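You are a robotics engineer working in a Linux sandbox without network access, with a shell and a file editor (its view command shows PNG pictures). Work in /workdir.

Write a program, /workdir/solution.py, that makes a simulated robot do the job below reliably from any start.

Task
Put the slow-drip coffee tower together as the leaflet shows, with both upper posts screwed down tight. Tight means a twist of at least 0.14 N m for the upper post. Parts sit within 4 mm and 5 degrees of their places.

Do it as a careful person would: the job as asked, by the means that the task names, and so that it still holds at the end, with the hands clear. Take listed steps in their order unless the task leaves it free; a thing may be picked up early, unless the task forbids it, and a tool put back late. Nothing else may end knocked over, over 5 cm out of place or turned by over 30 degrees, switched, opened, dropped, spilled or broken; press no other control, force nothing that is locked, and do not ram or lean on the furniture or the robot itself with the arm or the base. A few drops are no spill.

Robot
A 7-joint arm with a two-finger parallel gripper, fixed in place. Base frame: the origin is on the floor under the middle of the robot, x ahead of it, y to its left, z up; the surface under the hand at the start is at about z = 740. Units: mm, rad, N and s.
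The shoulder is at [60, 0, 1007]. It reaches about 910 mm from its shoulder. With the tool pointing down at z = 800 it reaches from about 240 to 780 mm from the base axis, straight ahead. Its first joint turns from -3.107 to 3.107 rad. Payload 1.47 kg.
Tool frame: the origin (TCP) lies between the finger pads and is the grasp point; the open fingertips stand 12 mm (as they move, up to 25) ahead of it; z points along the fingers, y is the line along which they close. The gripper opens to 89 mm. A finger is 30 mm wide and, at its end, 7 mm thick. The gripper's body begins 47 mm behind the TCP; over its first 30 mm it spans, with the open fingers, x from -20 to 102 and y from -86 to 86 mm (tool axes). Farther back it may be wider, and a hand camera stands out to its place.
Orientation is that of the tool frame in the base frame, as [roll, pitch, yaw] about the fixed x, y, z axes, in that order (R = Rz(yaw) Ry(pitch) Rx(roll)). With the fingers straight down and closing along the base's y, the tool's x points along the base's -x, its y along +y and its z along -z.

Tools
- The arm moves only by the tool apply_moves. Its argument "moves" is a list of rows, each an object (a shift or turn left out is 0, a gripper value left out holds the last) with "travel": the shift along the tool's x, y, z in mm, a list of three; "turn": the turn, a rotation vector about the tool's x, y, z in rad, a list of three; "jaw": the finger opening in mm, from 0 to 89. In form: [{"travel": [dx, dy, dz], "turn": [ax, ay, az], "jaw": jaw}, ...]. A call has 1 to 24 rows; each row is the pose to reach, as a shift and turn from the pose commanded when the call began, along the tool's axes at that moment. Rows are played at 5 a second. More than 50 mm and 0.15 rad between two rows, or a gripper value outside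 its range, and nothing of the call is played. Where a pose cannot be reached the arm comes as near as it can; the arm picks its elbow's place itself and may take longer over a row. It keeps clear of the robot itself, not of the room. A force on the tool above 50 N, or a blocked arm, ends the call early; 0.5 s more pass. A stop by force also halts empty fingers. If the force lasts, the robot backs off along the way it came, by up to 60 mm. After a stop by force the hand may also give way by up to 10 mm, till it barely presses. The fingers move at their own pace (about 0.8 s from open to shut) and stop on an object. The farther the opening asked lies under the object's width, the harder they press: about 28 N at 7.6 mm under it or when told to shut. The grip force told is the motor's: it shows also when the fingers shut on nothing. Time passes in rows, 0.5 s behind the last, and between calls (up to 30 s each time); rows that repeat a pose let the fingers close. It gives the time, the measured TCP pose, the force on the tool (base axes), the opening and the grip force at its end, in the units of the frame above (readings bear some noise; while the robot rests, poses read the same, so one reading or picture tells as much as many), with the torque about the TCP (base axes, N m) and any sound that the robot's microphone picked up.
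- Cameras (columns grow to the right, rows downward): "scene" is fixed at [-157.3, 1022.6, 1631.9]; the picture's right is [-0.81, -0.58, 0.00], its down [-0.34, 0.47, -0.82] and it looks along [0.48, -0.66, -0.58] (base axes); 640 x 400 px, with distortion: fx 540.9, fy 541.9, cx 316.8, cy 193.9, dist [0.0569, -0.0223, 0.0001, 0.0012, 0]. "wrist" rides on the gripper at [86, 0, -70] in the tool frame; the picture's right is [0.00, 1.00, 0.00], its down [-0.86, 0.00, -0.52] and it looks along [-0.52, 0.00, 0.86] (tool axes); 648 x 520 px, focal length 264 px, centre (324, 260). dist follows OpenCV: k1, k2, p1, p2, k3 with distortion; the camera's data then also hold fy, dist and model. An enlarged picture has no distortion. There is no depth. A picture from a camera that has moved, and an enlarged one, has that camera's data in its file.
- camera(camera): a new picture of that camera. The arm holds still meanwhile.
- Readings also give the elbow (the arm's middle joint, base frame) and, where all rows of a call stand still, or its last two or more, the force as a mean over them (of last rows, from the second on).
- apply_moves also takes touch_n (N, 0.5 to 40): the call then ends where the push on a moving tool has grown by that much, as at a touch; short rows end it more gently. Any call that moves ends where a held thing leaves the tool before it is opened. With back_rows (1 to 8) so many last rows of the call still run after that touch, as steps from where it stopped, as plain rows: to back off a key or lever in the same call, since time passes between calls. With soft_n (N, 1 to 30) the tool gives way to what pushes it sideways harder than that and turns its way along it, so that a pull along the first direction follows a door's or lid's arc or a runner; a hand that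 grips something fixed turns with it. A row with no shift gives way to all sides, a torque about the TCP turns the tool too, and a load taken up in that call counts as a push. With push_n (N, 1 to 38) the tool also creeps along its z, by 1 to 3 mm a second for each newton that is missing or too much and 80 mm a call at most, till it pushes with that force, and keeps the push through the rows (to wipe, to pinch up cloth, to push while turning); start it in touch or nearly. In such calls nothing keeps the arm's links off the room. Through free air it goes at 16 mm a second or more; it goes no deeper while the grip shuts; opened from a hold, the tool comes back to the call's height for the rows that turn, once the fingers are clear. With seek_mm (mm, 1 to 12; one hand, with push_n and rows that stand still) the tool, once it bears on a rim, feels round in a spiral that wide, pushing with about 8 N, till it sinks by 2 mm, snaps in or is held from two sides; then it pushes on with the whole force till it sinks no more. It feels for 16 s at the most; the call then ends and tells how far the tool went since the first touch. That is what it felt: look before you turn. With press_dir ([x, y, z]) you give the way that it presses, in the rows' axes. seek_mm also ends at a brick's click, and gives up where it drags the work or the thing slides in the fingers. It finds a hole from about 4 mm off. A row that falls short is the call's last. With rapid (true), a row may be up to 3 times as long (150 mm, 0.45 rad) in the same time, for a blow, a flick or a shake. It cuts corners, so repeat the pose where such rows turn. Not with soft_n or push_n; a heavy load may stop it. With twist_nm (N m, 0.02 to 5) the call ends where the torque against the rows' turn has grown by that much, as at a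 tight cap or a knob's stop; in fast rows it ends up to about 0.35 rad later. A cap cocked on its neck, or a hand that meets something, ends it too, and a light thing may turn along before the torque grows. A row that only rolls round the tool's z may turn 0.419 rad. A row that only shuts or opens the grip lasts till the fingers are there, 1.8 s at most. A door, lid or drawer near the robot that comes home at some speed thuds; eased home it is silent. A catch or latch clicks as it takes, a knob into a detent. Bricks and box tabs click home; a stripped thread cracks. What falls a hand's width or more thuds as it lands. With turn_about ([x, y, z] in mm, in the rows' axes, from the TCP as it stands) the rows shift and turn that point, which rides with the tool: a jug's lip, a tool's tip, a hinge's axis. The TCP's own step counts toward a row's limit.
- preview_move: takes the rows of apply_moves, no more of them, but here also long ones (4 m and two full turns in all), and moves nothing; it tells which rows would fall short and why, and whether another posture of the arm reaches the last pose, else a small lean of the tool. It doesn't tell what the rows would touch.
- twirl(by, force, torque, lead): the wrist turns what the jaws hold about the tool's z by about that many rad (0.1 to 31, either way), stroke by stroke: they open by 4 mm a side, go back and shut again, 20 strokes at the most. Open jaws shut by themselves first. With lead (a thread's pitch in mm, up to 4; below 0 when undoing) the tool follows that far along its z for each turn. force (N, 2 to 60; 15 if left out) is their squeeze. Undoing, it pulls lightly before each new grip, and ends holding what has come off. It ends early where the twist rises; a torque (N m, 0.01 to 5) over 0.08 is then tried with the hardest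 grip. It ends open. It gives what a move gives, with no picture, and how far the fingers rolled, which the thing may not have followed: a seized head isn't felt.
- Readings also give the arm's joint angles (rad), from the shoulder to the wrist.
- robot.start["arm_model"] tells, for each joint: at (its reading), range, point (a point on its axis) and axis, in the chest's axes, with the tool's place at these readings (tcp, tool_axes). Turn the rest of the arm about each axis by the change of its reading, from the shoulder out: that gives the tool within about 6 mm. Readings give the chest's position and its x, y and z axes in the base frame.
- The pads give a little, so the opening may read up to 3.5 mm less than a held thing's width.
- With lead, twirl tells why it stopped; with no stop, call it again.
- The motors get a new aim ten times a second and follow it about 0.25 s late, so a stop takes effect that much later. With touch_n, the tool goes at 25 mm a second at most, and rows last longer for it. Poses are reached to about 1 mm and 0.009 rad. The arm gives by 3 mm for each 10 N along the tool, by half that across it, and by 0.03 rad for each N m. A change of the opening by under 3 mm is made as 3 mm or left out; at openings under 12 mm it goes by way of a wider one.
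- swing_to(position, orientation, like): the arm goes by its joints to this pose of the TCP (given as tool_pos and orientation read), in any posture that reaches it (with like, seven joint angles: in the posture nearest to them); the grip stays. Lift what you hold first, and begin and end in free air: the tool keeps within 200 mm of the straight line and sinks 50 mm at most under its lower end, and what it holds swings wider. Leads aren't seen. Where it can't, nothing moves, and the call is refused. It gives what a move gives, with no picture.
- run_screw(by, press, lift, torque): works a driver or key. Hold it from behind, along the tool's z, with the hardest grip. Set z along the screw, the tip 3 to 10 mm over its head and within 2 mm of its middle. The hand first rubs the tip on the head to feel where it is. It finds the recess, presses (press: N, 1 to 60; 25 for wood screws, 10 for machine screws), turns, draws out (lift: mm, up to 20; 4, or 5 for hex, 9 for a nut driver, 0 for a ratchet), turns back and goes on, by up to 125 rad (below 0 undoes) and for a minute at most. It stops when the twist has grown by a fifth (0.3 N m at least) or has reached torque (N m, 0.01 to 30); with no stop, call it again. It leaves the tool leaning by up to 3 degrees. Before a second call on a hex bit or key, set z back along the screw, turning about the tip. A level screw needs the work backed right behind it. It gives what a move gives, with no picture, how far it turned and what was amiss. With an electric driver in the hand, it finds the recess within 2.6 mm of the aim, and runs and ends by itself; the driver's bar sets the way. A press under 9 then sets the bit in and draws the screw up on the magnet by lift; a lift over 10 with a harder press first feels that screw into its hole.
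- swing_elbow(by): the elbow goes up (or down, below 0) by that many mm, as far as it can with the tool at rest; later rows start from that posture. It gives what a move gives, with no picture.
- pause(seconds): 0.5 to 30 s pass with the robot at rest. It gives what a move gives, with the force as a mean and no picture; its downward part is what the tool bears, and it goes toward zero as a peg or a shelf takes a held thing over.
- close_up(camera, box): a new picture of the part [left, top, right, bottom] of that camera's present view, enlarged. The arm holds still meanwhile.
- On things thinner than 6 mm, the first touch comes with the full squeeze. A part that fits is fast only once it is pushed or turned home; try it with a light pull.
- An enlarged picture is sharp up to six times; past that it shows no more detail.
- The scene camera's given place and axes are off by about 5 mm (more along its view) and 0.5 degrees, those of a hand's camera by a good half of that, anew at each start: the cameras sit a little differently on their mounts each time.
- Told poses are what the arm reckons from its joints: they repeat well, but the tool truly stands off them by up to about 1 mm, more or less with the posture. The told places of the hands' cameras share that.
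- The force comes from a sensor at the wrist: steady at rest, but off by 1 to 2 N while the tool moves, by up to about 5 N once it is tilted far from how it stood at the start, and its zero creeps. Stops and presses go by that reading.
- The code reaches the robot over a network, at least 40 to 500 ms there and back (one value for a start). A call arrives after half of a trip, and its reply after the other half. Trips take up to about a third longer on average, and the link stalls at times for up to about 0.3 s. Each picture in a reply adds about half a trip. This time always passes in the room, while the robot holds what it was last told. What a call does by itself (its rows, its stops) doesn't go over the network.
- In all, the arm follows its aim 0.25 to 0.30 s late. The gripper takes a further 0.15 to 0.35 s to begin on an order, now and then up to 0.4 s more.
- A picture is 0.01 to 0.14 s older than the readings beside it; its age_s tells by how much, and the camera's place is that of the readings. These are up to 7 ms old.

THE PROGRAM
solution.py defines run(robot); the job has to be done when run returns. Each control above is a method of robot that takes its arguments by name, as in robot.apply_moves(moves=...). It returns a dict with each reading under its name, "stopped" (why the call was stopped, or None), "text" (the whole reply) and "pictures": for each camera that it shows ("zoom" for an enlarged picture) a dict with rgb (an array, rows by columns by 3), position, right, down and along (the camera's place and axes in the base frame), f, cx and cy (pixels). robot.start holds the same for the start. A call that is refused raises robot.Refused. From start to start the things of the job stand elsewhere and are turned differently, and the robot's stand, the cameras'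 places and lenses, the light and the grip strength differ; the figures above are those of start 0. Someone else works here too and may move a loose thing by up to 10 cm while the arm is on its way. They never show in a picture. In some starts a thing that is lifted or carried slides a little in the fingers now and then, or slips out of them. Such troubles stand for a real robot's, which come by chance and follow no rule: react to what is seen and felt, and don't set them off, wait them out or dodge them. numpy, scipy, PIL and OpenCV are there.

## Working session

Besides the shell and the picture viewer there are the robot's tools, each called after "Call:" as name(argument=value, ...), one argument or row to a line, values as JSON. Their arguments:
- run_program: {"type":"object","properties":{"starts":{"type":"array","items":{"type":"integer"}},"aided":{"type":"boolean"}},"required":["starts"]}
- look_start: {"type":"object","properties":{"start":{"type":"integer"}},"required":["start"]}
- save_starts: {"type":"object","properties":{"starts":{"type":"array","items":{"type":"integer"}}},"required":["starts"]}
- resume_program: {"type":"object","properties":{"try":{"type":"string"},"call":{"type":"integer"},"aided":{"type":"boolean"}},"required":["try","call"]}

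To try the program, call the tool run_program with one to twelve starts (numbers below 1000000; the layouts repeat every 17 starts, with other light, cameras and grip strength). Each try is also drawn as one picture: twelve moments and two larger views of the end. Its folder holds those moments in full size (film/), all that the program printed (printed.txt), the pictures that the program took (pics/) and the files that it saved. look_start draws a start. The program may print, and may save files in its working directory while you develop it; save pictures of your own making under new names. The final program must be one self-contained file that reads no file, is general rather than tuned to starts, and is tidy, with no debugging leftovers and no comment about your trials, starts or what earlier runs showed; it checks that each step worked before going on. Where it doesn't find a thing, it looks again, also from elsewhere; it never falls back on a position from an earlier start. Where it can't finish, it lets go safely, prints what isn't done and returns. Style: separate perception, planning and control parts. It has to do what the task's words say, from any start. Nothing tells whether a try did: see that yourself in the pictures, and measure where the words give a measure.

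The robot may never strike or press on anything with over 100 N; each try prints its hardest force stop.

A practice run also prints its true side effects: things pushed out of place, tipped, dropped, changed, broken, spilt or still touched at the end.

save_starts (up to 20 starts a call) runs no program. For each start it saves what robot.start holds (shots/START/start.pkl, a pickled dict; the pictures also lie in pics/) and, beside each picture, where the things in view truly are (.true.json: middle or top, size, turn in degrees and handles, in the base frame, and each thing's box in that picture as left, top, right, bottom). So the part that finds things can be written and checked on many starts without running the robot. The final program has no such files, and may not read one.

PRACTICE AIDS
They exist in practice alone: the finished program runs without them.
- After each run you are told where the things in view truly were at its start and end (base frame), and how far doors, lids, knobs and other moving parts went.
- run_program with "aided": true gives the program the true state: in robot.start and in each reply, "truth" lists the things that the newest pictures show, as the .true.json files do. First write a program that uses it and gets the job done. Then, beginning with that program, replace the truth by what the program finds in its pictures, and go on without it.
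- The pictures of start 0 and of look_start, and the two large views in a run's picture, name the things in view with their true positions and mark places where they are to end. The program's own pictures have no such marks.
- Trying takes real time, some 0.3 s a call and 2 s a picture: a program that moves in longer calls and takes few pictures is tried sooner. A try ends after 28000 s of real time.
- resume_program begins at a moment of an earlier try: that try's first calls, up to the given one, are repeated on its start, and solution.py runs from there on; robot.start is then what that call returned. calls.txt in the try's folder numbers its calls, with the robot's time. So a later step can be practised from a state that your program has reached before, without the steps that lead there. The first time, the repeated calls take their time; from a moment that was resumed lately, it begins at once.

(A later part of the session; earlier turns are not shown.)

```bash
cd /workdir && cat src/4_scene.py
```

```text
# ======================================================================================
# Perception: finding things on the table
# ======================================================================================

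NOMINAL_TABLE = 740.0
NEIGHBOURS_HEIGHT = 125.0               # furniture beside the table is taken to rise so far above it
LEAFLET_SLOPE, LEAFLET_HEIGHT = 1.5, 260.0
FOUND, PLAINLY_FOUND = 0.40, 0.55       # scores of a fit
CLOSE_REACHES = (4, 3, 2, 1, 0.7)
PLAN_CELL = 4.5
FLOOR_PLAN = PLAN_CELL * lattice(np.arange(-20, 240), np.arange(-170, 220), [0.0]).reshape(260, 390, 3)


def disc(radius):
    return cv2.getStructuringElement(cv2.MORPH_ELLIPSE, (2 * round(radius) + 1,) * 2)


def all_round(tilt, step):
    """Rotations that tilt the z axis so far, in directions about a step apart."""
    count = max(1, int(np.ceil(2 * np.pi * np.sin(tilt) / step - 0.01)))
    return [axes_along(np.sin(tilt) * level(2 * np.pi * k / count) + np.cos(tilt) * UP) for k in range(count)]


@cache
def attitudes_of(kind):
    """The ways in which a thing may lie, in groups, each with how likely it is."""
    if not kind.round:
        return [([rotation(yaw * UP) for yaw in np.arange(0, np.pi, 0.04)], 1.0)]
    groups = {(0,): 1.0, (15, 30): 0.3, (45, 60, 75, 90, 105): 0.25, (125, 150, 180): 0.1}
    step = min(0.27, 8 / kind.shape.radius)
    return [([axes for tilt in np.radians(tilts) for axes in all_round(tilt, step)], odds) for tilts, odds in groups.items()]


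def stood_up(thing, foot):
    """The thing set upright on the spot, with its foot at that height."""
    axes = np.eye(3) if thing.kind.round else rotation(heading(thing.frame[:3, 0]) * UP)
    offset = axes @ thing.kind.shape.middle
    return Thing(thing.kind, pose([*(thing.middle - offset)[:2], foot], axes))


def foreground(things, kind):
    """The things, but for the flat ones against which that kind stands out."""
    return [thing for thing in things if thing.kind not in BOARDS and (thing.kind is not BASE or kind is CYLINDER)]


def nearest_views(views, thing, others=()):
    """The four best of the views that show a good part of a thing."""
    views = [view for view in views if view.shows(thing.probes, others).mean() > 0.3]
    return sorted(views, key=lambda view: np.linalg.norm(view.aim - thing.middle))[:4]


def lengthwise(fit, views, others):
    """The fit or, if the pictures bear that out better, a long thing slid along itself or a lying one end over end."""
    if not fit.kind.round:
        slides = lattice(spread(-15, 15, 1.5), spread(-3, 3, 1.5), [0]) @ fit.frame[:3, :3].T
        guesses = [Thing(fit.kind, fit.frame @ pose(far * X)) for far in range(-120, 121, 30) if fit.kind.grips]
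    else:
        slides = spread(-0.5, 0.5, 1.5 / fit.kind.shape.radius)[:, None] * fit.kind.shape.radius * fit.axis
        guesses = [fit.turned(rotation(np.pi * unit(np.cross(UP, fit.axis))))] * bool(abs(fit.axis[2]) < 0.7)
    rivals = [refine(sweep(guess, views, slides, others), views, FREE, others, CLOSE_REACHES) for guess in guesses]
    return best_of([fit] + rivals, fit, 0.03)


def refit(thing, views, others, stiffness=FREE):
    """A thing refitted near where it was, and upright unless the pictures speak against that."""
    stiffness = stiffness if thing.kind.grips else LEVEL
    seen = refine(thing, views, stiffness, others, CLOSE_REACHES)
    if seen.score < PLAINLY_FOUND:
        yaws = (0,) if stiffness is not FREE or thing.kind.round and thing.axis[2] > 0.99 else (0, -0.08, 0.08, -0.16, 0.16)
        shifts = lattice(*2 * [spread(-8, 8, 1.5)], [0])
        nearby = best_of([sweep(thing.turned(rotation(yaw * UP)), views, shifts, others) for yaw in yaws])
        seen = best_of([seen, refine(nearby, views, stiffness, others, CLOSE_REACHES[1:])], seen, 0.05)
    if stiffness is not FREE:
        return seen
    seen = lengthwise(seen, views, others)
    if seen.axis[2] < np.cos(0.12):
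        return seen
    upright = refine(seen.turned(axes_along(seen.axis).T), views, STANDING, others, CLOSE_REACHES[-3:])
    return best_of([upright, seen], upright, 0.06)


def bears_out(seen, thing):
    """Whether a fit is good enough; one that stays where the thing was needs less to go on."""
    return seen.score > FOUND * (0.75 if np.linalg.norm(seen.points - thing.points, axis=1).max() < 3.5 else 1)


def measure(thing, views, others, stiffness):
    """A thing refitted from close views; None if one that should show it there doesn't."""
    views = [view for view in views if view.outline(thing, 120, others)[2].sum() > 15]
    if not views:
        return None
    seen = refit(thing, views, others, stiffness)
    scores = [refine(seen, [view], FIXED, others, (1,)).score for view in views]
    return seen if bears_out(seen, thing) and min(scores) > 0.5 * FOUND else None


def confirm(thing, views, others):
    """Refits a thing in place if these views show it well; tells whether it is still there."""
    views = nearest_views(views, thing, others)
    if len(views) < 2:
        return True
    seen = refit(thing, views, others)
    if not bears_out(seen, thing):
        return False
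    thing.frame, thing.score = seen.frame, max(thing.score, seen.score)
    return True


def calibrate(base, views, felt_height=None):
    """Finds how the camera sits on its mount, and the base's pose, from pictures of the base from all round."""
    base, correction, stiffness = Thing(base.kind, base.frame), np.eye(4), 1e-3 * np.eye(10)
    if felt_height:
        base.frame, stiffness[2, 2] = stood_up(base, felt_height).frame, 1e9
    for reach in (9, 6, 4, 3, 2, 1.5, 1, 1):
        rows = []
        for view in views:
            view.stand_at(view.told @ correction)
            points, tangents, weights = view.outline(base, 300)
            across, offsets, sure = view.offsets(points, tangents, reach)
            rows.append((np.c_[across, np.cross(points - base.middle, across)[:, 2], -across @ view.frame[:3, :3],
                               np.cross(across, points - view.eye) @ view.frame[:3, :3]], offsets, sure * weights))
        slopes, offsets, weights = map(np.concatenate, zip(*rows))
        change = robust_step(slopes, offsets, weights, reach, stiffness, np.zeros(10))
        base.frame = pose(base.frame[:3, 3] + change[:3], rotation(change[3] * UP) @ base.frame[:3, :3])
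        correction = correction @ pose(change[4:7], rotation(change[7:]))
    for view in views:
        view.stand_at(view.told @ correction)
    return base, correction


class Table:
    """The table top as the views show it, and the search for things on it."""

    def __init__(self, views):
        self.height, self.refuted = NOMINAL_TABLE, []
        ahead = FLOOR_PLAN[(np.abs(np.linalg.norm(FLOOR_PLAN, axis=2) - 550) < 130)] + self.height * UP
        tones = np.vstack([view.tones[view.cells(view.project(ahead[view.shows(ahead)]))] for view in views])
        self.tone = np.median(tones[tones[:, 0] > np.percentile(tones[:, 0], 90) - 0.4], 0)
        self.trace(views)

    def plan_of(self, colour, views, height=0.0, area=None, others=()):
        """The colour's share in each cell of the floor plan at that height, and how many views show the cell."""
        area = np.ones(FLOOR_PLAN.shape[:2], bool) if area is None else area
        points = FLOOR_PLAN[area] + (self.height + height) * UP
        share, count = np.zeros((2, *area.shape), np.float32)
        for view in views:
            tint, shown = view.tint(colour, self.tone).copy(), view.shows(points)
            for other in others:
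                for piece in other.pieces:
                    view.paint_out(tint, piece)
            share[area] += tint[view.cells(view.project(points))] * shown
            count[area] += shown
        return share / np.maximum(count, 1), count

    def trace(self, views):
        """Outlines the table top, and the leaflet that stands at its back."""
        wood = cv2.morphologyEx(np.uint8(self.plan_of("wood", views)[0] > 0.7), cv2.MORPH_OPEN, disc(2))
        outline = max(cv2.findContours(wood, cv2.RETR_EXTERNAL, cv2.CHAIN_APPROX_SIMPLE)[0], key=cv2.contourArea)
        hull = cv2.approxPolyDP(cv2.convexHull(outline), 1.0, True)
        self.top = cv2.fillConvexPoly(np.zeros_like(wood), hull, 1) > 0
        corners = FLOOR_PLAN[hull[:, 0, 1], hull[:, 0, 0]]
        sides = np.roll(corners, -1, 0) - corners
        front = np.argmax(np.linalg.norm(sides, axis=1) / np.linalg.norm(corners + sides / 2, axis=1))
        self.back = unit(np.cross(sides[front], UP))
        self.back *= np.sign(self.back @ corners[front])
        robot = np.int32([[np.argmin(np.abs(FLOOR_PLAN[0, :, 1])) + k, 0] for k in (-60, 60)])[:, None]
        free = cv2.fillConvexPoly(np.zeros_like(wood), cv2.convexHull(np.vstack([hull, robot])), 1)
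        self.surroundings = NEIGHBOURS_HEIGHT * (1.0 - cv2.dilate(free, disc(2)))
        paper = cv2.morphologyEx(np.uint8(self.plan_of("steel", views)[0] > 0.5), cv2.MORPH_CLOSE, disc(2))
        depth, side = FLOOR_PLAN @ self.back, FLOOR_PLAN @ np.cross(UP, self.back)
        for blob in cv2.findContours(paper, cv2.RETR_EXTERNAL, cv2.CHAIN_APPROX_NONE)[0]:
            cells = blob[:, 0, 1], blob[:, 0, 0]
            if np.ptp(side[cells]) > 100 and depth[cells].min() > corners[front] @ self.back + 250:
                ramp = np.clip(LEAFLET_SLOPE * (depth - depth[cells].min() + 6), 0, LEAFLET_HEIGHT)
                ramp *= (side > side[cells].min() - 15) & (side < side[cells].max() + 15)
                self.surroundings = np.maximum(self.surroundings, ramp)

    def zones(self):
        """Circles, as (middle, radius), that together cover the table as far as the arm reaches."""
        cells = FLOOR_PLAN[self.top & (self.surroundings < 15) & (np.linalg.norm(FLOOR_PLAN, axis=2) < 880)]
        strips = np.array_split(cells[np.argsort(cells @ np.cross(UP, self.back))], 4)
        halves = [half for strip in strips for half in np.array_split(strip[np.argsort(strip @ self.back)], 2)]
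        return [(half.mean(0), 200) for half in halves]

    def outline_seeds(self, kind, views, others):
        """Spots where the outline of an upright thing of that kind meets edges, each with its votes."""
        area, fits = self.top & (self.surroundings < 15), []
        shifts = lattice(*2 * [spread(-5 * PLAN_CELL, 5 * PLAN_CELL, 2.5)], (0, BOARD_TOP / 2, BOARD_TOP))
        for spot in FLOOR_PLAN[::10, ::10][area[::10, ::10]]:
            guess = Thing(kind, pose(spot + self.height * UP))
            fits.append(sweep(guess, nearest_views(views, guess), shifts))
        return [(fit.middle * [1, 1, 0], fit.score) for fit in fits
                if fit.score > 0.1 and all(other.distance(fit.middle) > 15 for other in others)]

    def colour_seeds(self, kind, views, others):
        """Spots that have the colour of that kind of thing, each with its votes; strips along the border don't count."""
        size = min(kind.shape.radius, 28 if kind.round else np.inf) / PLAN_CELL
        area, votes = self.top & (self.surroundings < 15), np.zeros(self.top.shape, np.float32)
        for height in {kind.shape.middle[2] * kind.round + 5, 15}:
            share, seen = self.plan_of(kind.colour, views, height, area, others)
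            share = cv2.morphologyEx(np.where(area, share ** 2, 1), cv2.MORPH_TOPHAT, disc(20))
            votes = np.maximum(votes, cv2.GaussianBlur(share * np.minimum(seen / 2, 1), (0, 0), 0.45 * size))
        peaks = (votes == cv2.dilate(votes, disc(0.6 * size))) & (votes > 0.02)
        return list(zip(FLOOR_PLAN[peaks], votes[peaks]))

    def seeds(self, kind, count, views, others):
        """The likeliest spots for that kind of thing: so many by its colour and, for glass, as many by its outline."""
        others, seeds = foreground(others, kind), []
        for seeder in [self.outline_seeds] * (kind.colour == "glass") + [self.colour_seeds]:
            enough = len(seeds) + count
            for spot, votes in sorted(seeder(kind, views, others), key=lambda seed: -seed[1]):
                if len(seeds) < enough and all(np.linalg.norm(spot - known) > 10 for known, _ in seeds):
                    seeds.append((spot, votes))
        return seeds

    def propped(self, kind, spot, views, others):
        """The middle of the long body of that kind's colour round a spot, and the attitudes that lie along it."""
        area, body = self.top & (np.linalg.norm(FLOOR_PLAN - spot * [1, 1, 0], axis=2) < 200), [spot * [1, 1, 0] + [X, -X]]
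        for height in range(4, 220, 9):
            share, seen = self.plan_of(kind.colour, views, height, area, foreground(others, kind))
            body.append(FLOOR_PLAN[share * np.minimum(seen / 3, 1) > 0.7] + height * UP)
        along, middle = cv2.fitLine(np.float32(np.vstack(body)), cv2.DIST_WELSCH, 30, 0.1, 0.01).reshape(2, 3)
        angles = lattice(spread(-np.pi / 2, np.pi / 2, 0.2), spread(-0.06, 0.06, 0.06) - np.arcsin(along[2]),
                         spread(-0.04, 0.04, 0.04) + heading(along))
        return middle * [1, 1, 0], Rotation.from_euler("xyz", angles).as_matrix()

    def search(self, kind, spot, views, attitudes, others):
        """The best fit near a spot, from first guesses in these attitudes."""
        floor = spot[2] - 4 if spot[2] > self.height + 25 else self.height
        spot, span = np.r_[spot[:2], floor + 20], 8 + 0.22 * kind.shape.radius
        others = [other for other in others if other.distance(spot) < 150]
        views = sorted(views, key=lambda view: np.linalg.norm(view.aim - spot) - 1e4 * view.shows(spot[None])[0])[:4]
        step = max(2.5, 1.8 / np.mean([view.scale for view in views]), span / 12)
        tints, guesses = [view.tint(kind.colour, self.tone) for view in views], []
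        for axes in attitudes:
            rests = kind.rests if axes[2, 2] > 0.999 else (0, 3.5, 7, 10, 14, 18)
            guess = Thing(kind, pose(axes=axes))
            guess.frame = shifted(guess.frame, [*(spot - guess.middle)[:2], floor - guess.points[:, 2].min()])
            shifts = lattice(spread(-span, span, step), spread(-span, span, step), rests)
            guesses.append(sweep(guess, views, shifts, others if len(attitudes) == 1 else (), tints))
        guesses = ranked(guesses)[:4 if kind.round else 20]
        fits = [refine(guess, views, FREE if kind.grips else STANDING, others, (1.5 * step, step, 1.5, 1))
                for guess in guesses if guess is guesses[0] or guess.score > 0.78 * guesses[0].score]
        fits = [self.settled(lengthwise(fit, views, others), views, others) for fit in ranked(fits)[:4]]
        return best_of([self.judged(fit, views, others) for fit in fits])

    def settled(self, fit, views, others):
        """The fit, or the thing upright on what is under it where the pictures bear that out about as well."""
        options = [fit]
        for rest in fit.kind.rests:
            if fit.axis[2] > 0.97 and abs(fit.frame[2, 3] - self.height - rest) < 5:
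                options.append(refine(stood_up(fit, self.height + rest), views, RESTING, others, (2, 1)))
                options[-1].score += 0.04
        return best_of(options)

    def judged(self, fit, views, others):
        """The fit, marked down where its colour is wrong, it was barely seen or it could not lie so."""
        inside = fit.points[::7]
        shown = [view.shows(inside, others) for view in views]
        shares = [view.tint(fit.kind.colour, self.tone)[view.cells(view.project(inside))][seen]
                  for view, seen in zip(views, shown)]
        fit.score *= min(1.0, 0.4 + 2 * np.concatenate(shares + [[0]]).mean())
        gaps = [fit.points[:, 2] - self.height] + [other.distance(fit.points) for other in others]
        doubts = [sum(seen.mean() > 0.3 for seen in shown) < 2,
                  fit.kind.round and min(gap.min() for gap in gaps) > 3,
                  any(np.mean(gap < -2.5) > 0.03 for gap in gaps),
                  any(np.linalg.norm(other.middle - fit.middle) < 12 for other in others)]
        doubts += [other.kind is fit.kind and np.abs(other.points - fit.points).mean() < 3 for other in self.refuted]
        fit.score *= 0.65 ** sum(doubts)
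        return fit

    def find(self, kind, wanted, views, others, hints=()):
        """Up to so many things of that kind, apart from those that are known; the hints are tried first.

        The longer the search goes on, the fainter the finds that it is content with.
        """
        seeds, found = [(hint, 1.0) for hint in hints] + self.seeds(kind, 14, views, others), []
        searches = [(votes * odds, spot, attitudes) for spot, votes in seeds for attitudes, odds in attitudes_of(kind)]
        if kind is SHELF:
            searches += [(votes / 2, *self.propped(kind, spot, views, others)) for spot, votes in seeds[:4]]
        for done, (_, spot, attitudes) in enumerate(sorted(searches, key=lambda search: -search[0])):
            if sum(thing.score > max(PLAINLY_FOUND - 0.004 * done, FOUND + 0.05) for thing in found) >= wanted:
                break
            if all(thing.score < PLAINLY_FOUND or np.linalg.norm((thing.middle - spot)[:2]) > kind.shape.radius * 0.7
                   for thing in found):
                fit = self.search(kind, spot, views, attitudes, others)
                rivals = [thing for thing in found if np.mean(thing.distance(fit.points) < 1.5) > 0.1]
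                if fit.score > max([FOUND] + [rival.score for rival in rivals]):
                    found = [thing for thing in found if thing not in rivals] + [fit]
        return ranked(found)[:wanted]

    def board_under(self, shelf, views):
        """The parts board that a shelf lies on."""
        along = shelf.frame[:3, 0] * np.sign(shelf.frame[:3, 1] @ self.back)
        frame = pose([*shelf.frame[:2, 3], self.height], rotation(heading(along) * UP))
        return best_of([refine(Thing(kind, frame), views, RESTING, [shelf]) for kind in BOARDS])
```

```bash
cd /workdir && cat src/5_planning.py
```

```text
# ======================================================================================
# Planning: reach, room, grasps and routes
# ======================================================================================

STEP_SHIFT, STEP_TURN = 36.0, 0.125     # between two poses of a path
TIGHT, ROOMY = 1.5, 20.0                # the least clearance at a grasp or a seat, and on the way between them
SPARE = 0.12                            # between a joint and the end of its range
LIFT = 22.0                             # takes a part out of its holder
CRUISING_HEIGHT = 95.0                  # above the table on long ways, in case a thing has been moved there
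HEADROOM = 76.0                         # above the table, under the tower's lower shelf and what hangs from it
POST_GRIP = 71.0                        # the TCP's height above the shelf as the turning of a post begins


def line(start, end, shift=STEP_SHIFT, turn=STEP_TURN):
    """Poses along the straight way from start to end, the start left out."""
    length = max(np.linalg.norm((end - start)[:3, 3]) / shift, np.linalg.norm(turn_of(end @ inverse(start))) / turn)
    return [between(start, end, share) for share in np.linspace(0, 1, max(1, int(np.ceil(length))) + 1)[1:]]


def backed_off(tool, distance):
    return shifted(tool, -distance * tool[:3, 2])


def at_rest(thing):
    """A thing as it will lie once it is let go: upright, if it is tipped little enough to right itself."""
    rights_itself = angle_between(thing.axis, UP) < np.radians(thing.kind.rights_from + 1)
    return stood_up(thing, thing.points[:, 2].min()) if rights_itself else thing


class Kinematics:
    """The arm's joints, with the elbow kept in the upright plane through the shoulder."""

    FREE_JOINTS = [0, 1, 3, 4, 5, 6]

    def __init__(self, start):
        model, chest = start["arm_model"], pose(start["chest position"], np.array(start["chest axes"]).T)
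        self.zero, self.home = np.array(model["at"]), tool_pose(start)
        self.pivots, self.axes = apply(chest, np.array(model["point"])), unit(model["axis"] @ chest[:3, :3].T)
        self.low, self.high = (np.array(model["range"]) + [0.1, -0.1]).T
        self.low[[1, 3]], self.high[[0, 3]] = (-1.4, 0.5), (2.0, 2.95)    # clear of the robot's mast and of a straight arm
        self.shoulder = self.pivots[1]

    def forward(self, joints):
        """The tool's pose, and a point on each joint's axis with the direction of that axis."""
        frame, pivots, axes = np.eye(4), [], []
        for pivot, axis, angle in zip(self.pivots, self.axes, joints - self.zero):
            pivots.append(apply(frame, pivot))
            axes.append(frame[:3, :3] @ axis)
            turn = rotation(axis * angle)
            frame = frame @ pose(pivot - turn @ pivot, turn)
        return frame @ self.home, np.array(pivots), np.array(axes)

    def solve(self, tool, near=None):
        """Joint angles for a pose of the tool, or None if it is out of reach."""
        if near is None:
            near = np.array([heading(backed_off(tool, 200)[:3, 3] - self.shoulder), 0.1, 0, 1.6, 0, 1.3, 0])
            offset = inverse(self.forward(near)[0]) @ tool
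            near[6] = np.arctan2(offset[1, 0] - offset[0, 1], offset[0, 0] + offset[1, 1])
        joints = np.clip(near, self.low, self.high)
        for _ in range(25):
            reached, pivots, axes = self.forward(joints)
            error = np.r_[(tool - reached)[:3, 3] / 300, cv2.Rodrigues(tool[:3, :3] @ reached[:3, :3].T)[0][:, 0]]
            if np.abs(error).max() < 1e-3:
                return joints
            slopes = np.c_[np.cross(axes, reached[:3, 3] - pivots) / 300, axes][self.FREE_JOINTS]
            change = slopes @ np.linalg.solve(slopes.T @ slopes + 1e-3 * np.eye(6), error)
            joints[self.FREE_JOINTS] += change / max(1.0, 2 * np.abs(change).max())
            joints = np.clip(joints, self.low, self.high)
        return None

    def at_ease(self, tool, spare=SPARE):
        """Joint angles for a pose that the arm reaches with so much to spare at each joint, or None."""
        joints = self.solve(tool)
        return joints if joints is not None and np.minimum(joints - self.low, self.high - joints).min() > spare else None

    def underside(self, joints):
        """Points under the forearm and the wrist."""
        elbow, _, wrist, flange = self.forward(joints)[1][3:]
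        spine = np.vstack([np.linspace(elbow, wrist, 12), np.linspace(wrist, flange, 5)])
        return (spine[:, None] + np.vstack([circle(55, -30, 25)[0], circle(25, -62, 25)[0]])).reshape(-1, 3)


class Terrain:
    """The height of whatever is on and round the table, as seen from above or from a lower ceiling."""

    CELL, MARGINS = PLAN_CELL / 3, (TIGHT, 3.0, 5.0, 8.0, 13.0, ROOMY)

    def __init__(self, table, things, ceiling=np.inf):
        self.table, self.things, self.ceiling = table, things, table.height + HEADROOM
        self.roofs = [thing for thing in things if thing.kind is SHELF and thing.frame[2, 3] > self.ceiling]
        self.heights = np.kron(table.height + table.surroundings, np.ones((3, 3))).astype(np.float32)
        for points in (thing.points for thing in things):
            points = points[points[:, 2] < ceiling]
            np.maximum.at(self.heights, self.cells(points), points[:, 2])
        self.heights = cv2.morphologyEx(self.heights, cv2.MORPH_CLOSE, np.ones((3, 3), np.uint8))
        self.grown, heights, done = {}, self.heights, 0
        for margin in self.MARGINS:
            heights = cv2.dilate(heights, disc(round(margin / self.CELL) - done))
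            self.grown[margin], done = heights + margin, round(margin / self.CELL)

    @cached_property
    def beneath(self):
        return Terrain(self.table, self.things, self.ceiling)

    def cells(self, points):
        whole = ((points[..., :2] - FLOOR_PLAN[0, 0, :2]) / self.CELL + 1.5).astype(int)
        whole = np.clip(whole, 0, np.array(self.heights.shape) - 1)
        return whole[..., 0], whole[..., 1]

    def open_spot(self):
        """The middle of a wide, flat and handy patch of the table or of a board, away from tall things."""
        def width(area, enough):
            return np.minimum(PLAN_CELL * cv2.distanceTransform(np.uint8(area), cv2.DIST_L2, 3), enough)

        heights, spots = self.heights[1::3, 1::3] - self.table.height, []
        handy = width(heights < 100, 280) / 4 - np.abs(np.linalg.norm(FLOOR_PLAN, axis=2) - 520) / 8
        for floor in (0, BOARD_TOP):
            flat = width(self.table.top & (np.abs(heights - floor) < 2), 90)
            merit = flat + 2 * np.minimum(flat, 50) + handy
            spots.append((merit.max(), FLOOR_PLAN.reshape(-1, 3)[merit.argmax()] + (self.table.height + floor) * UP))
        return max(spots, key=lambda spot: spot[0])[1]

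    def room(self, points):
        """The widest of the margins that all these points keep, or 0."""
        cells, kept = self.cells(points), 0.0
        for margin in self.MARGINS:
            if (points[:, 2] < self.grown[margin][cells]).any():
                break
            kept = margin
        return kept

    def room_beneath(self, points):
        """The same for points that may be under the tower's shelves."""
        low = points[:, 2] < self.ceiling - 4
        return min(self.room(points[~low]), self.beneath.room(points[low])) if self.roofs else self.room(points)

    def lanes(self, part):
        """The ways along which a part can slide without meeting anything or nearing the table's edge."""
        ways = [far * level(k * np.pi / 12) for far, k in product((25, 50, 80), range(24))]
        return [way for way in ways if self.table.top[tuple(np.array(self.cells(part.middle + way + 60 * unit(way))) // 3)]
                and all(self.room_beneath(part.points + far * unit(way) + 4 * UP) for far in spread(8, np.linalg.norm(way), 6))]

    def dropped(self, part):
        """The part let down on what is under it."""
        floor = (self.beneath if self.roofs else self).heights[self.cells(part.points)]
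        return Thing(part.kind, shifted(part.frame, (floor - part.points[:, 2]).max() * UP))

    def covers(self, points):
        """Whether any of these points is under a shelf of the tower."""
        low = points[points[:, 2] < self.ceiling] * [1, 1, 0]
        return any((roof.distance(low + roof.middle[2] * UP) < 6).any() for roof in self.roofs)


@dataclass(eq=False)
class Hold:
    """A way to have a part in the fingers."""

    kind: Kind
    frame: np.ndarray       # the part's pose in the tool frame
    width: float
    cost: float = 0.0

    @property
    def points(self):
        return apply(self.frame, self.kind.shape.points)

    @cached_property
    def depth(self):
        """How far the hand has to back off for the fingers to be clear of the part."""
        return fingertip(self.width) - self.points[np.abs(self.points[:, 0]) < 30, 2].min() + 8

    def tool_for(self, frame, like):
        """The tool's pose that puts the part in this frame, spun about its axis to stay nearest to another pose."""
        held = like @ self.frame
        if self.kind.round:
            frame = pose(frame[:3, 3], held[:3, :3] @ axes_along(frame[:3, 2] @ held[:3, :3]))
        elif frame[:3, 0] @ held[:3, 0] < 0:
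            frame = frame @ turned(np.pi * UP)
        return frame @ inverse(self.frame)

    def can_lift(self, frame):
        """Whether a part in this frame can be held so without the fingers pointing upward."""
        return abs(angle_between(self.frame[:3, 2], -UP) - angle_between(frame[:3, 2], UP)) < np.pi / 2 + 0.05

    @cached_property
    def fits(self):
        """Whether the hand can slide onto the part, and touches it with the pads alone even if a little off."""
        def gap(opening, shift):
            return self.kind.shape.distance(apply(inverse(self.frame), hand_points(opening) + shift)).min()

        return (all(gap(self.width + 1.6, off * self.frame[:3, 2] * [1, 0, 1]) > 0.3 for off in (-2.2, 2.2))
                and all(gap(self.width + 6, -back * UP) > 1.7 for back in (0, 6, 12, 20)))


def side_holds(kind, offsets):
    """Holds across a part's axis; the cheapest are square, deep and in the middle of the pads."""
    found, pitches = {}, range(-165, 181, 15) if kind.round else range(-45, 46, 15)
    for (width, low, high), degrees, offset in product(kind.grips, pitches, offsets):
        pitch, tip = np.radians(degrees), fingertip(width)
        axes = rotation(pitch * Y) @ rotation(np.pi * Y)
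        lowest = max(low, high - 30) if abs(degrees) < 50 else low
        border = min(3, (high - low) / 2)
        for height, inset in product(spread(lowest + border, high - border, 12), (2, 3.5, 5.5, 7.5, 11, 17)):
            aside = offset * X if kind.round else axes @ (offset * X)
            hold = Hold(kind, pose(aside + (tip - inset) * UP - height * axes[:, 2], axes), width)
            strip = lattice([0] if kind.round else np.arange(-124, 125, 4), [0], np.arange(low + 0.25, high, 0.5))
            x, _, z = apply(hold.frame, strip).T
            on_pad = (np.abs(x) < 13.5) & (z < tip - 1.2) & (z > tip - 38)
            contact = 0.5 * on_pad.sum() * (1 if kind.round else 0.3)
            if contact >= min(6.5, high - low):
                hold.cost = (1.2 * abs(pitch) + 14 / min(contact, 24) + abs(x[on_pad].mean()) / 15
                             + abs(offset) / 40 * (not kind.round) + 0.3 * (width != kind.grips[0][0]))
                found.setdefault((width, degrees, *np.round(hold.frame[:3, 3] / 1.5)), hold)
    return list(found.values())


def face_holds(offsets):
    """Holds on both faces of a shelf that stands on its edge."""
    for side, pitch, offset, inset in product((-1, 1), np.radians(range(-30, 31, 15)), offsets, (24, 14)):
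        axes = rotation(pitch * Y) @ rotation(side * np.pi / 2 * X)
        edge = axes @ [offset, -side * SHELF_WIDTH / 2, SHELF_THICKNESS / 2]
        yield Hold(SHELF, pose((fingertip(SHELF_THICKNESS) - inset) * UP - edge, axes), SHELF_THICKNESS,
                   1.2 * abs(pitch) + 48 / inset + abs(offset) / 40)


@cache
def holds(kind):
    """The ways to hold a kind of part, the best first."""
    offsets = [0] + [side * far for far in ((6, 9, 11.5) if kind.round else (25, 50, 75, 100, 110)) for side in (-1, 1)]
    return sorted([*side_holds(kind, offsets), *face_holds(offsets * (kind is SHELF))], key=lambda hold: hold.cost)


def poses_behind(part, way):
    """Poses of the tool with its shut fingers just behind a part, as seen along a level way; the squarest first."""
    hand, heights = hand_points(0), part.points[:, 2]
    tips = hand[hand[:, 2] > fingertip(0) - 40][::4]
    backs = -np.arange(0, part.kind.shape.radius + 40, 2)[:, None] * way
    for skew, pitch, quarter in product((0, -0.5, 0.5), (0, 0.3, -0.3, 0.6, 0.9), range(4)):
        axes = rotation((heading(way) + skew + quarter * np.pi / 2) * UP) @ rotation(-pitch * Y) @ rotation(np.pi * X)
        for aside, share in product((0, -8, 8, -16, 16), (0.3, 0.6)):
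            spot = part.middle + aside * np.cross(UP, way) - fingertip(0) * axes[:, 2]
            tool = pose([*spot[:2], heights.min() + share * min(np.ptp(heights), 30) - (hand @ axes[2]).min()], axes)
            gaps = part.distance(apply(tool, tips) + backs[:, None]).min(1)
            if gaps.min() < -1 and gaps[-1] > 3:
                yield shifted(tool, backs[np.flatnonzero(gaps <= 3)[-1] + 1])


@dataclass
class Stance:
    """A pose of the tool at a grasp or a seat, and how wide the fingers open there."""

    tool: np.ndarray
    opening: float
    cost: float = 0.0
    tuck: float = 0.0       # how far the hand has to back off before there is nothing above it


@dataclass
class Transfer:
    hold: Hold
    pick: Stance
    seat: np.ndarray
    place: Stance

    @property
    def cost(self):
        return self.hold.cost + self.pick.cost + self.place.cost


@dataclass
class Route:
    """Poses of the tool: up out of a cramped place, legs through open air (with joint angles), and down into another."""

    out: list
    legs: list
    down: list


class Planner:
    def __init__(self, kinematics):
        self.kinematics = kinematics

    def reaches(self, tool, terrain, spare=SPARE):
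        joints = self.kinematics.at_ease(tool, spare)
        return joints is not None and terrain.room(self.kinematics.underside(joints)) >= 8

    def access(self, tool, hold, opening, terrain, tucks):
        """The room for the hand at a grasp and on its way out, with the first of these tucks that frees it."""
        hand, room = hand_points(hold.width, opening), ROOMY
        for tuck in tucks:
            frame = backed_off(tool, tuck)
            room = terrain.room_beneath(apply(frame, hand[::9])) and min(room, terrain.room_beneath(apply(frame, hand)))
            if not room or (tuck and not terrain.room_beneath(apply(frame, hold.points) + 4 * UP)):
                break
            if not terrain.covers(apply(frame, np.vstack([hand, hold.points]))):
                return min(room, terrain.room(apply(backed_off(tool, max(tuck, hold.depth)), hand))), tuck
        return 0.0, 0.0

    def stance(self, frame, hold, terrain, rise, limit=np.inf, tucks=(0,)):
        """The best stance for a part with this pose and hold, from which the hand can also rise so far."""
        if hold.kind.round:
            frame = pose(frame[:3, 3], axes_along(frame[:3, 2]))
            spins = heading(frame[:3, 2]) + np.arange(24) * np.pi / 12
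            attitudes = [turned(spin * UP) for spin in spins]
        else:
            attitudes = [np.eye(4), turned(np.pi * UP)]
        options = []
        for attitude in attitudes:
            tool = frame @ attitude @ inverse(hold.frame)
            outward = unit((tool[:3, 3] - self.kinematics.shoulder) * [1, 1, 0])
            cost = 0.5 * (1 - tool[:3, 0] @ unit(outward + UP)) + (1 + tool[2, 2]) * (1.5 - outward @ tool[:3, 2])
            cost += abs(tool[2, 1])
            if tool[2, 2] < 0.05 and abs(tool[2, 1]) < 0.8 and cost < limit:
                for gap, dearer in ((6, 0), (3.5, 0.6)):
                    room, tuck = self.access(tool, hold, hold.width + 2 * gap, terrain, tucks)
                    if room:
                        options.append(Stance(tool, hold.width + 2 * gap, cost + dearer + 5 / room + tuck / 40, tuck))
                    if room >= 8:
                        break
        for option in sorted(options, key=lambda option: option.cost):
            if option.cost < limit and all(self.reaches(tool, terrain) for tool in (
                    shifted(backed_off(option.tool, option.tuck), rise * UP), option.tool,
                    backed_off(option.tool, max(option.tuck, hold.depth)))):
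                return option
        return None

    def grasp(self, part, hold, terrain, limit=np.inf):
        """The best stance for taking a part with this hold, or None."""
        if hold.can_lift(part.frame) and hold.fits:
            return self.stance(part.frame, hold, terrain, LIFT, limit, range(0, 101, 10))
        return None

    def transfer(self, part, seat, terrain, choice=None):
        """The best way to take a part to a seat, by any hold or by one of a choice; None if there is none."""
        best, least = None, np.inf
        for hold in holds(part.kind) if choice is None else choice:
            if hold.cost + 0.8 < least and hold.can_lift(seat):
                pick = self.grasp(part, hold, terrain, least - hold.cost - 0.4)
                place = pick and self.stance(seat, hold, terrain, part.kind.entry + 12, least - hold.cost - pick.cost)
                if place:
                    best = Transfer(hold, pick, seat, place)
                    least = best.cost
        return best

    def can_grasp(self, part, terrain):
        return any(self.grasp(part, hold, terrain) for hold in holds(part.kind))

    def choice(self, part, terrain):
        """The holds by which a part can be taken as it lies."""
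        return [hold for hold in holds(part.kind) if self.grasp(part, hold, terrain)]

    def leads_on(self, part, goals, terrain):
        """Whether a part that lies so can be taken to one of these poses."""
        choice = self.choice(part, terrain)
        return any(self.transfer(part, goal, terrain, choice) for goal in goals)

    def removal(self, part, berths, terrain, seat=None):
        """The way to the first of these berths that a part can be taken to.

        With a seat, berths come first from which the part can go on to that seat or at least be set upright.
        """
        choice, first = self.choice(part, terrain), None
        righting = [berth for berth in berths if at_rest(Thing(part.kind, berth)).axis[2] > 0.99]
        for berth in berths:
            transfer, resting = self.transfer(part, berth, terrain, choice), at_rest(Thing(part.kind, berth))
            goals = [seat] if resting.axis[2] > 0.99 else [seat] + righting
            if transfer and (seat is None or self.leads_on(resting, goals, terrain)):
                return transfer
            if np.linalg.norm(resting.middle - part.middle) > 40 or angle_between(resting.axis, part.axis) > 0.3:
                first = first or transfer
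        return first

    def push(self, part, way, terrain):
        """A path on which the shut fingers come in behind a part and push it that way, or None."""
        hand = hand_points(0)
        for tool in poses_behind(part, unit(way)):
            entry, end = backed_off(tool, 80), shifted(tool, way)
            if (terrain.room_beneath(apply(tool, hand[::9])) and not terrain.covers(apply(entry, hand))
                    and all(terrain.room_beneath(apply(at, hand)) for at in line(entry, tool, 8) + line(tool, end, 8))
                    and all(part.distance(apply(at, hand)).min() > TIGHT for at in line(entry, tool, 8))
                    and all(self.reaches(at, terrain) for at in (entry, tool, end))):
                return [entry, tool, end]
        return None

    def dislodging(self, part, terrain):
        """The path of a push that brings a part to where it can be grasped, or None."""
        for way in terrain.lanes(part):
            path = self.push(part, way, terrain)
            if path and self.can_grasp(terrain.dropped(Thing(part.kind, shifted(part.frame, way))), terrain):
                return path
        return None

    def over_post(self, seat):
        """The pose for turning a post: along its axis, or leaning as little as the arm's reach demands; or None."""
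        outward = level(heading(seat[:3, 3] - self.kinematics.shoulder))
        upright = rotation(heading(outward) * UP) @ rotation(np.pi * X)
        tools = (pose(apply(seat, POST_GRIP * UP), rotation(lean * np.cross(outward, UP)) @ upright)
                 for lean in np.radians(np.arange(7)))
        return next((tool for tool in tools if self.kinematics.at_ease(tool) is not None), None)

    def climb(self, tool, body, terrain):
        """Poses straight above the tool, drawn in or out where the arm's reach demands it, with their joint angles."""
        inward = unit((self.kinematics.shoulder - tool[:3, 3]) * [1, 1, 0])
        ladder, joints = [], None
        for _ in range(14):
            for draw in (0, 10, -10, 22, -22, 35):
                rung = shifted(tool, 25 * UP * bool(ladder) + draw * inward)
                joints = self.kinematics.solve(rung, ladder[-1][1] if ladder else None)
                if joints is not None and (not draw or not ladder or terrain.room(apply(rung, body)) >= 3):
                    break
            else:
                return ladder
            tool = rung
            ladder.append((tool, joints))
        return ladder

    def route(self, start, goal, body, terrain):
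        """The way up from the start, over all that is in the way and down to the goal, or None."""
        up, down = self.climb(start, body, terrain), self.climb(goal, body, terrain)
        clear = [next((k for k, (tool, _) in enumerate(ladder) if terrain.room(apply(tool, body)) >= ROOMY), None)
                 for ladder in (up, down)]
        if None in clear:
            return None
        lowest = min(up[clear[0]][0][2, 3], down[clear[1]][0][2, 3])
        if np.linalg.norm((goal - start)[:2, 3]) > 220:
            lowest = max(lowest, terrain.table.height + CRUISING_HEIGHT - (body @ start[2, :3]).min())
        for height in np.arange(0, 400, 25) + lowest:
            top = [max(first, sum(tool[2, 3] < height for tool, _ in ladder[:-1]))
                   for first, ladder in zip(clear, (up, down))]
            crossing = self.arc(up[top[0]][1], down[top[1]][1], body, terrain)
            if crossing:
                return Route([tool for tool, _ in up[1:clear[0] + 1]],
                             [up[clear[0] + 1:top[0] + 1], crossing, down[clear[1]:top[1]][::-1]],
                             [tool for tool, _ in down[:clear[1]][::-1]])
        return None

    def arc(self, start, end, body, terrain):
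        """The tool's poses, with the joint angles, as these turn evenly from start to end; None if that isn't clear."""
        poses = []
        for joints in np.linspace(start, end, 2 + int(np.abs(end - start) @ [40, 40, 0, 30, 12, 14, 9])):
            tool = self.kinematics.forward(joints)[0]
            if terrain.room(apply(tool, body)) < ROOMY or terrain.room(self.kinematics.underside(joints)) < 8:
                return None
            poses.append((tool, joints))
        return poses

    def aimed(self, eye, target, mount):
        """The tool's pose that puts the camera at the eye, with the target in view ahead of the fingers."""
        outward = level(heading(eye - self.kinematics.shoulder))
        side, ray = np.cross(UP, outward), unit(target - eye)
        ray = unit(ray - 0.7 * (ray @ side) * side)
        across = unit(np.cross(ray, outward))
        axes = np.c_[np.cross(across, ray), across, ray] @ rotation(0.24 * Y)
        return pose(eye - axes @ mount[:3, 3], axes)

    def vantage(self, target, bearing, distance, mount, body, terrain):
        """A pose for a slanting look at the target from about that bearing (0 is from beyond it), or None."""
        options = product(np.arange(-4, 5) * 0.35, (0.62, 0.4, 0.2), (0, 60, 130, 220))
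        for turn, slant, farther in sorted(options, key=lambda option: np.abs(option) @ [1, -3, 1 / 150]):
            away = level(heading(target - self.kinematics.shoulder) + bearing + turn)
            eye = target + (distance + farther) * (np.sin(slant) * away + np.cos(slant) * UP)
            tool = self.aimed(eye, target, mount)
            if terrain.room(apply(tool, body)) >= ROOMY and self.reaches(tool, terrain, 2 * SPARE):
                return tool
        return None

    def lookouts(self, tool, body, held, target, sight_from, terrain, others, last=None):
        """Two poses near the tool's, turned like it or more steeply, from which the camera sees the target from apart."""
        options, probes, lean = [], target.probes, angle_between(tool[:3, 2], -UP)
        steeper = [rotation(unit(np.cross(tool[:3, 2], -UP)) * (lean - 0.35))] if lean > 0.6 else []
        asides = [np.zeros(3)] + [far * level(heading(tool[:3, 1]) + k * np.pi / 4) for far in (50, 100) for k in range(8)]
        for turn, aside, rise in product([np.eye(3)] + steeper, asides, (20, 60, 110, 170)):
            candidate = pose(tool[:3, 3] + aside + rise * UP, turn @ tool[:3, :3])
            if terrain.room(apply(candidate, body[::5])) >= ROOMY:
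                sight = sight_from(candidate)
                if held:
                    sight.mask(Thing(held.kind, candidate @ held.frame))
                shown = probes[sight.shows(probes, others)]
                if len(shown) > 3:
                    options.append((len(shown) / np.linalg.norm(sight.eye - target.middle) ** 0.5, candidate))
        chosen = [] if last is None else [last]
        while len(chosen) < 2:
            rays = [sight_from(candidate).eye - target.middle for candidate in chosen]
            options.sort(key=lambda option: -option[0] * np.prod(
                [min(angle_between(ray, sight_from(option[1]).eye - target.middle), 0.55) for ray in rays]))
            best = next((candidate for _, candidate in options if self.reaches(candidate, terrain)
                         and terrain.room(apply(candidate, body)) >= ROOMY), None)
            if best is None:
                break
            chosen.insert(0, best)
        return chosen
```

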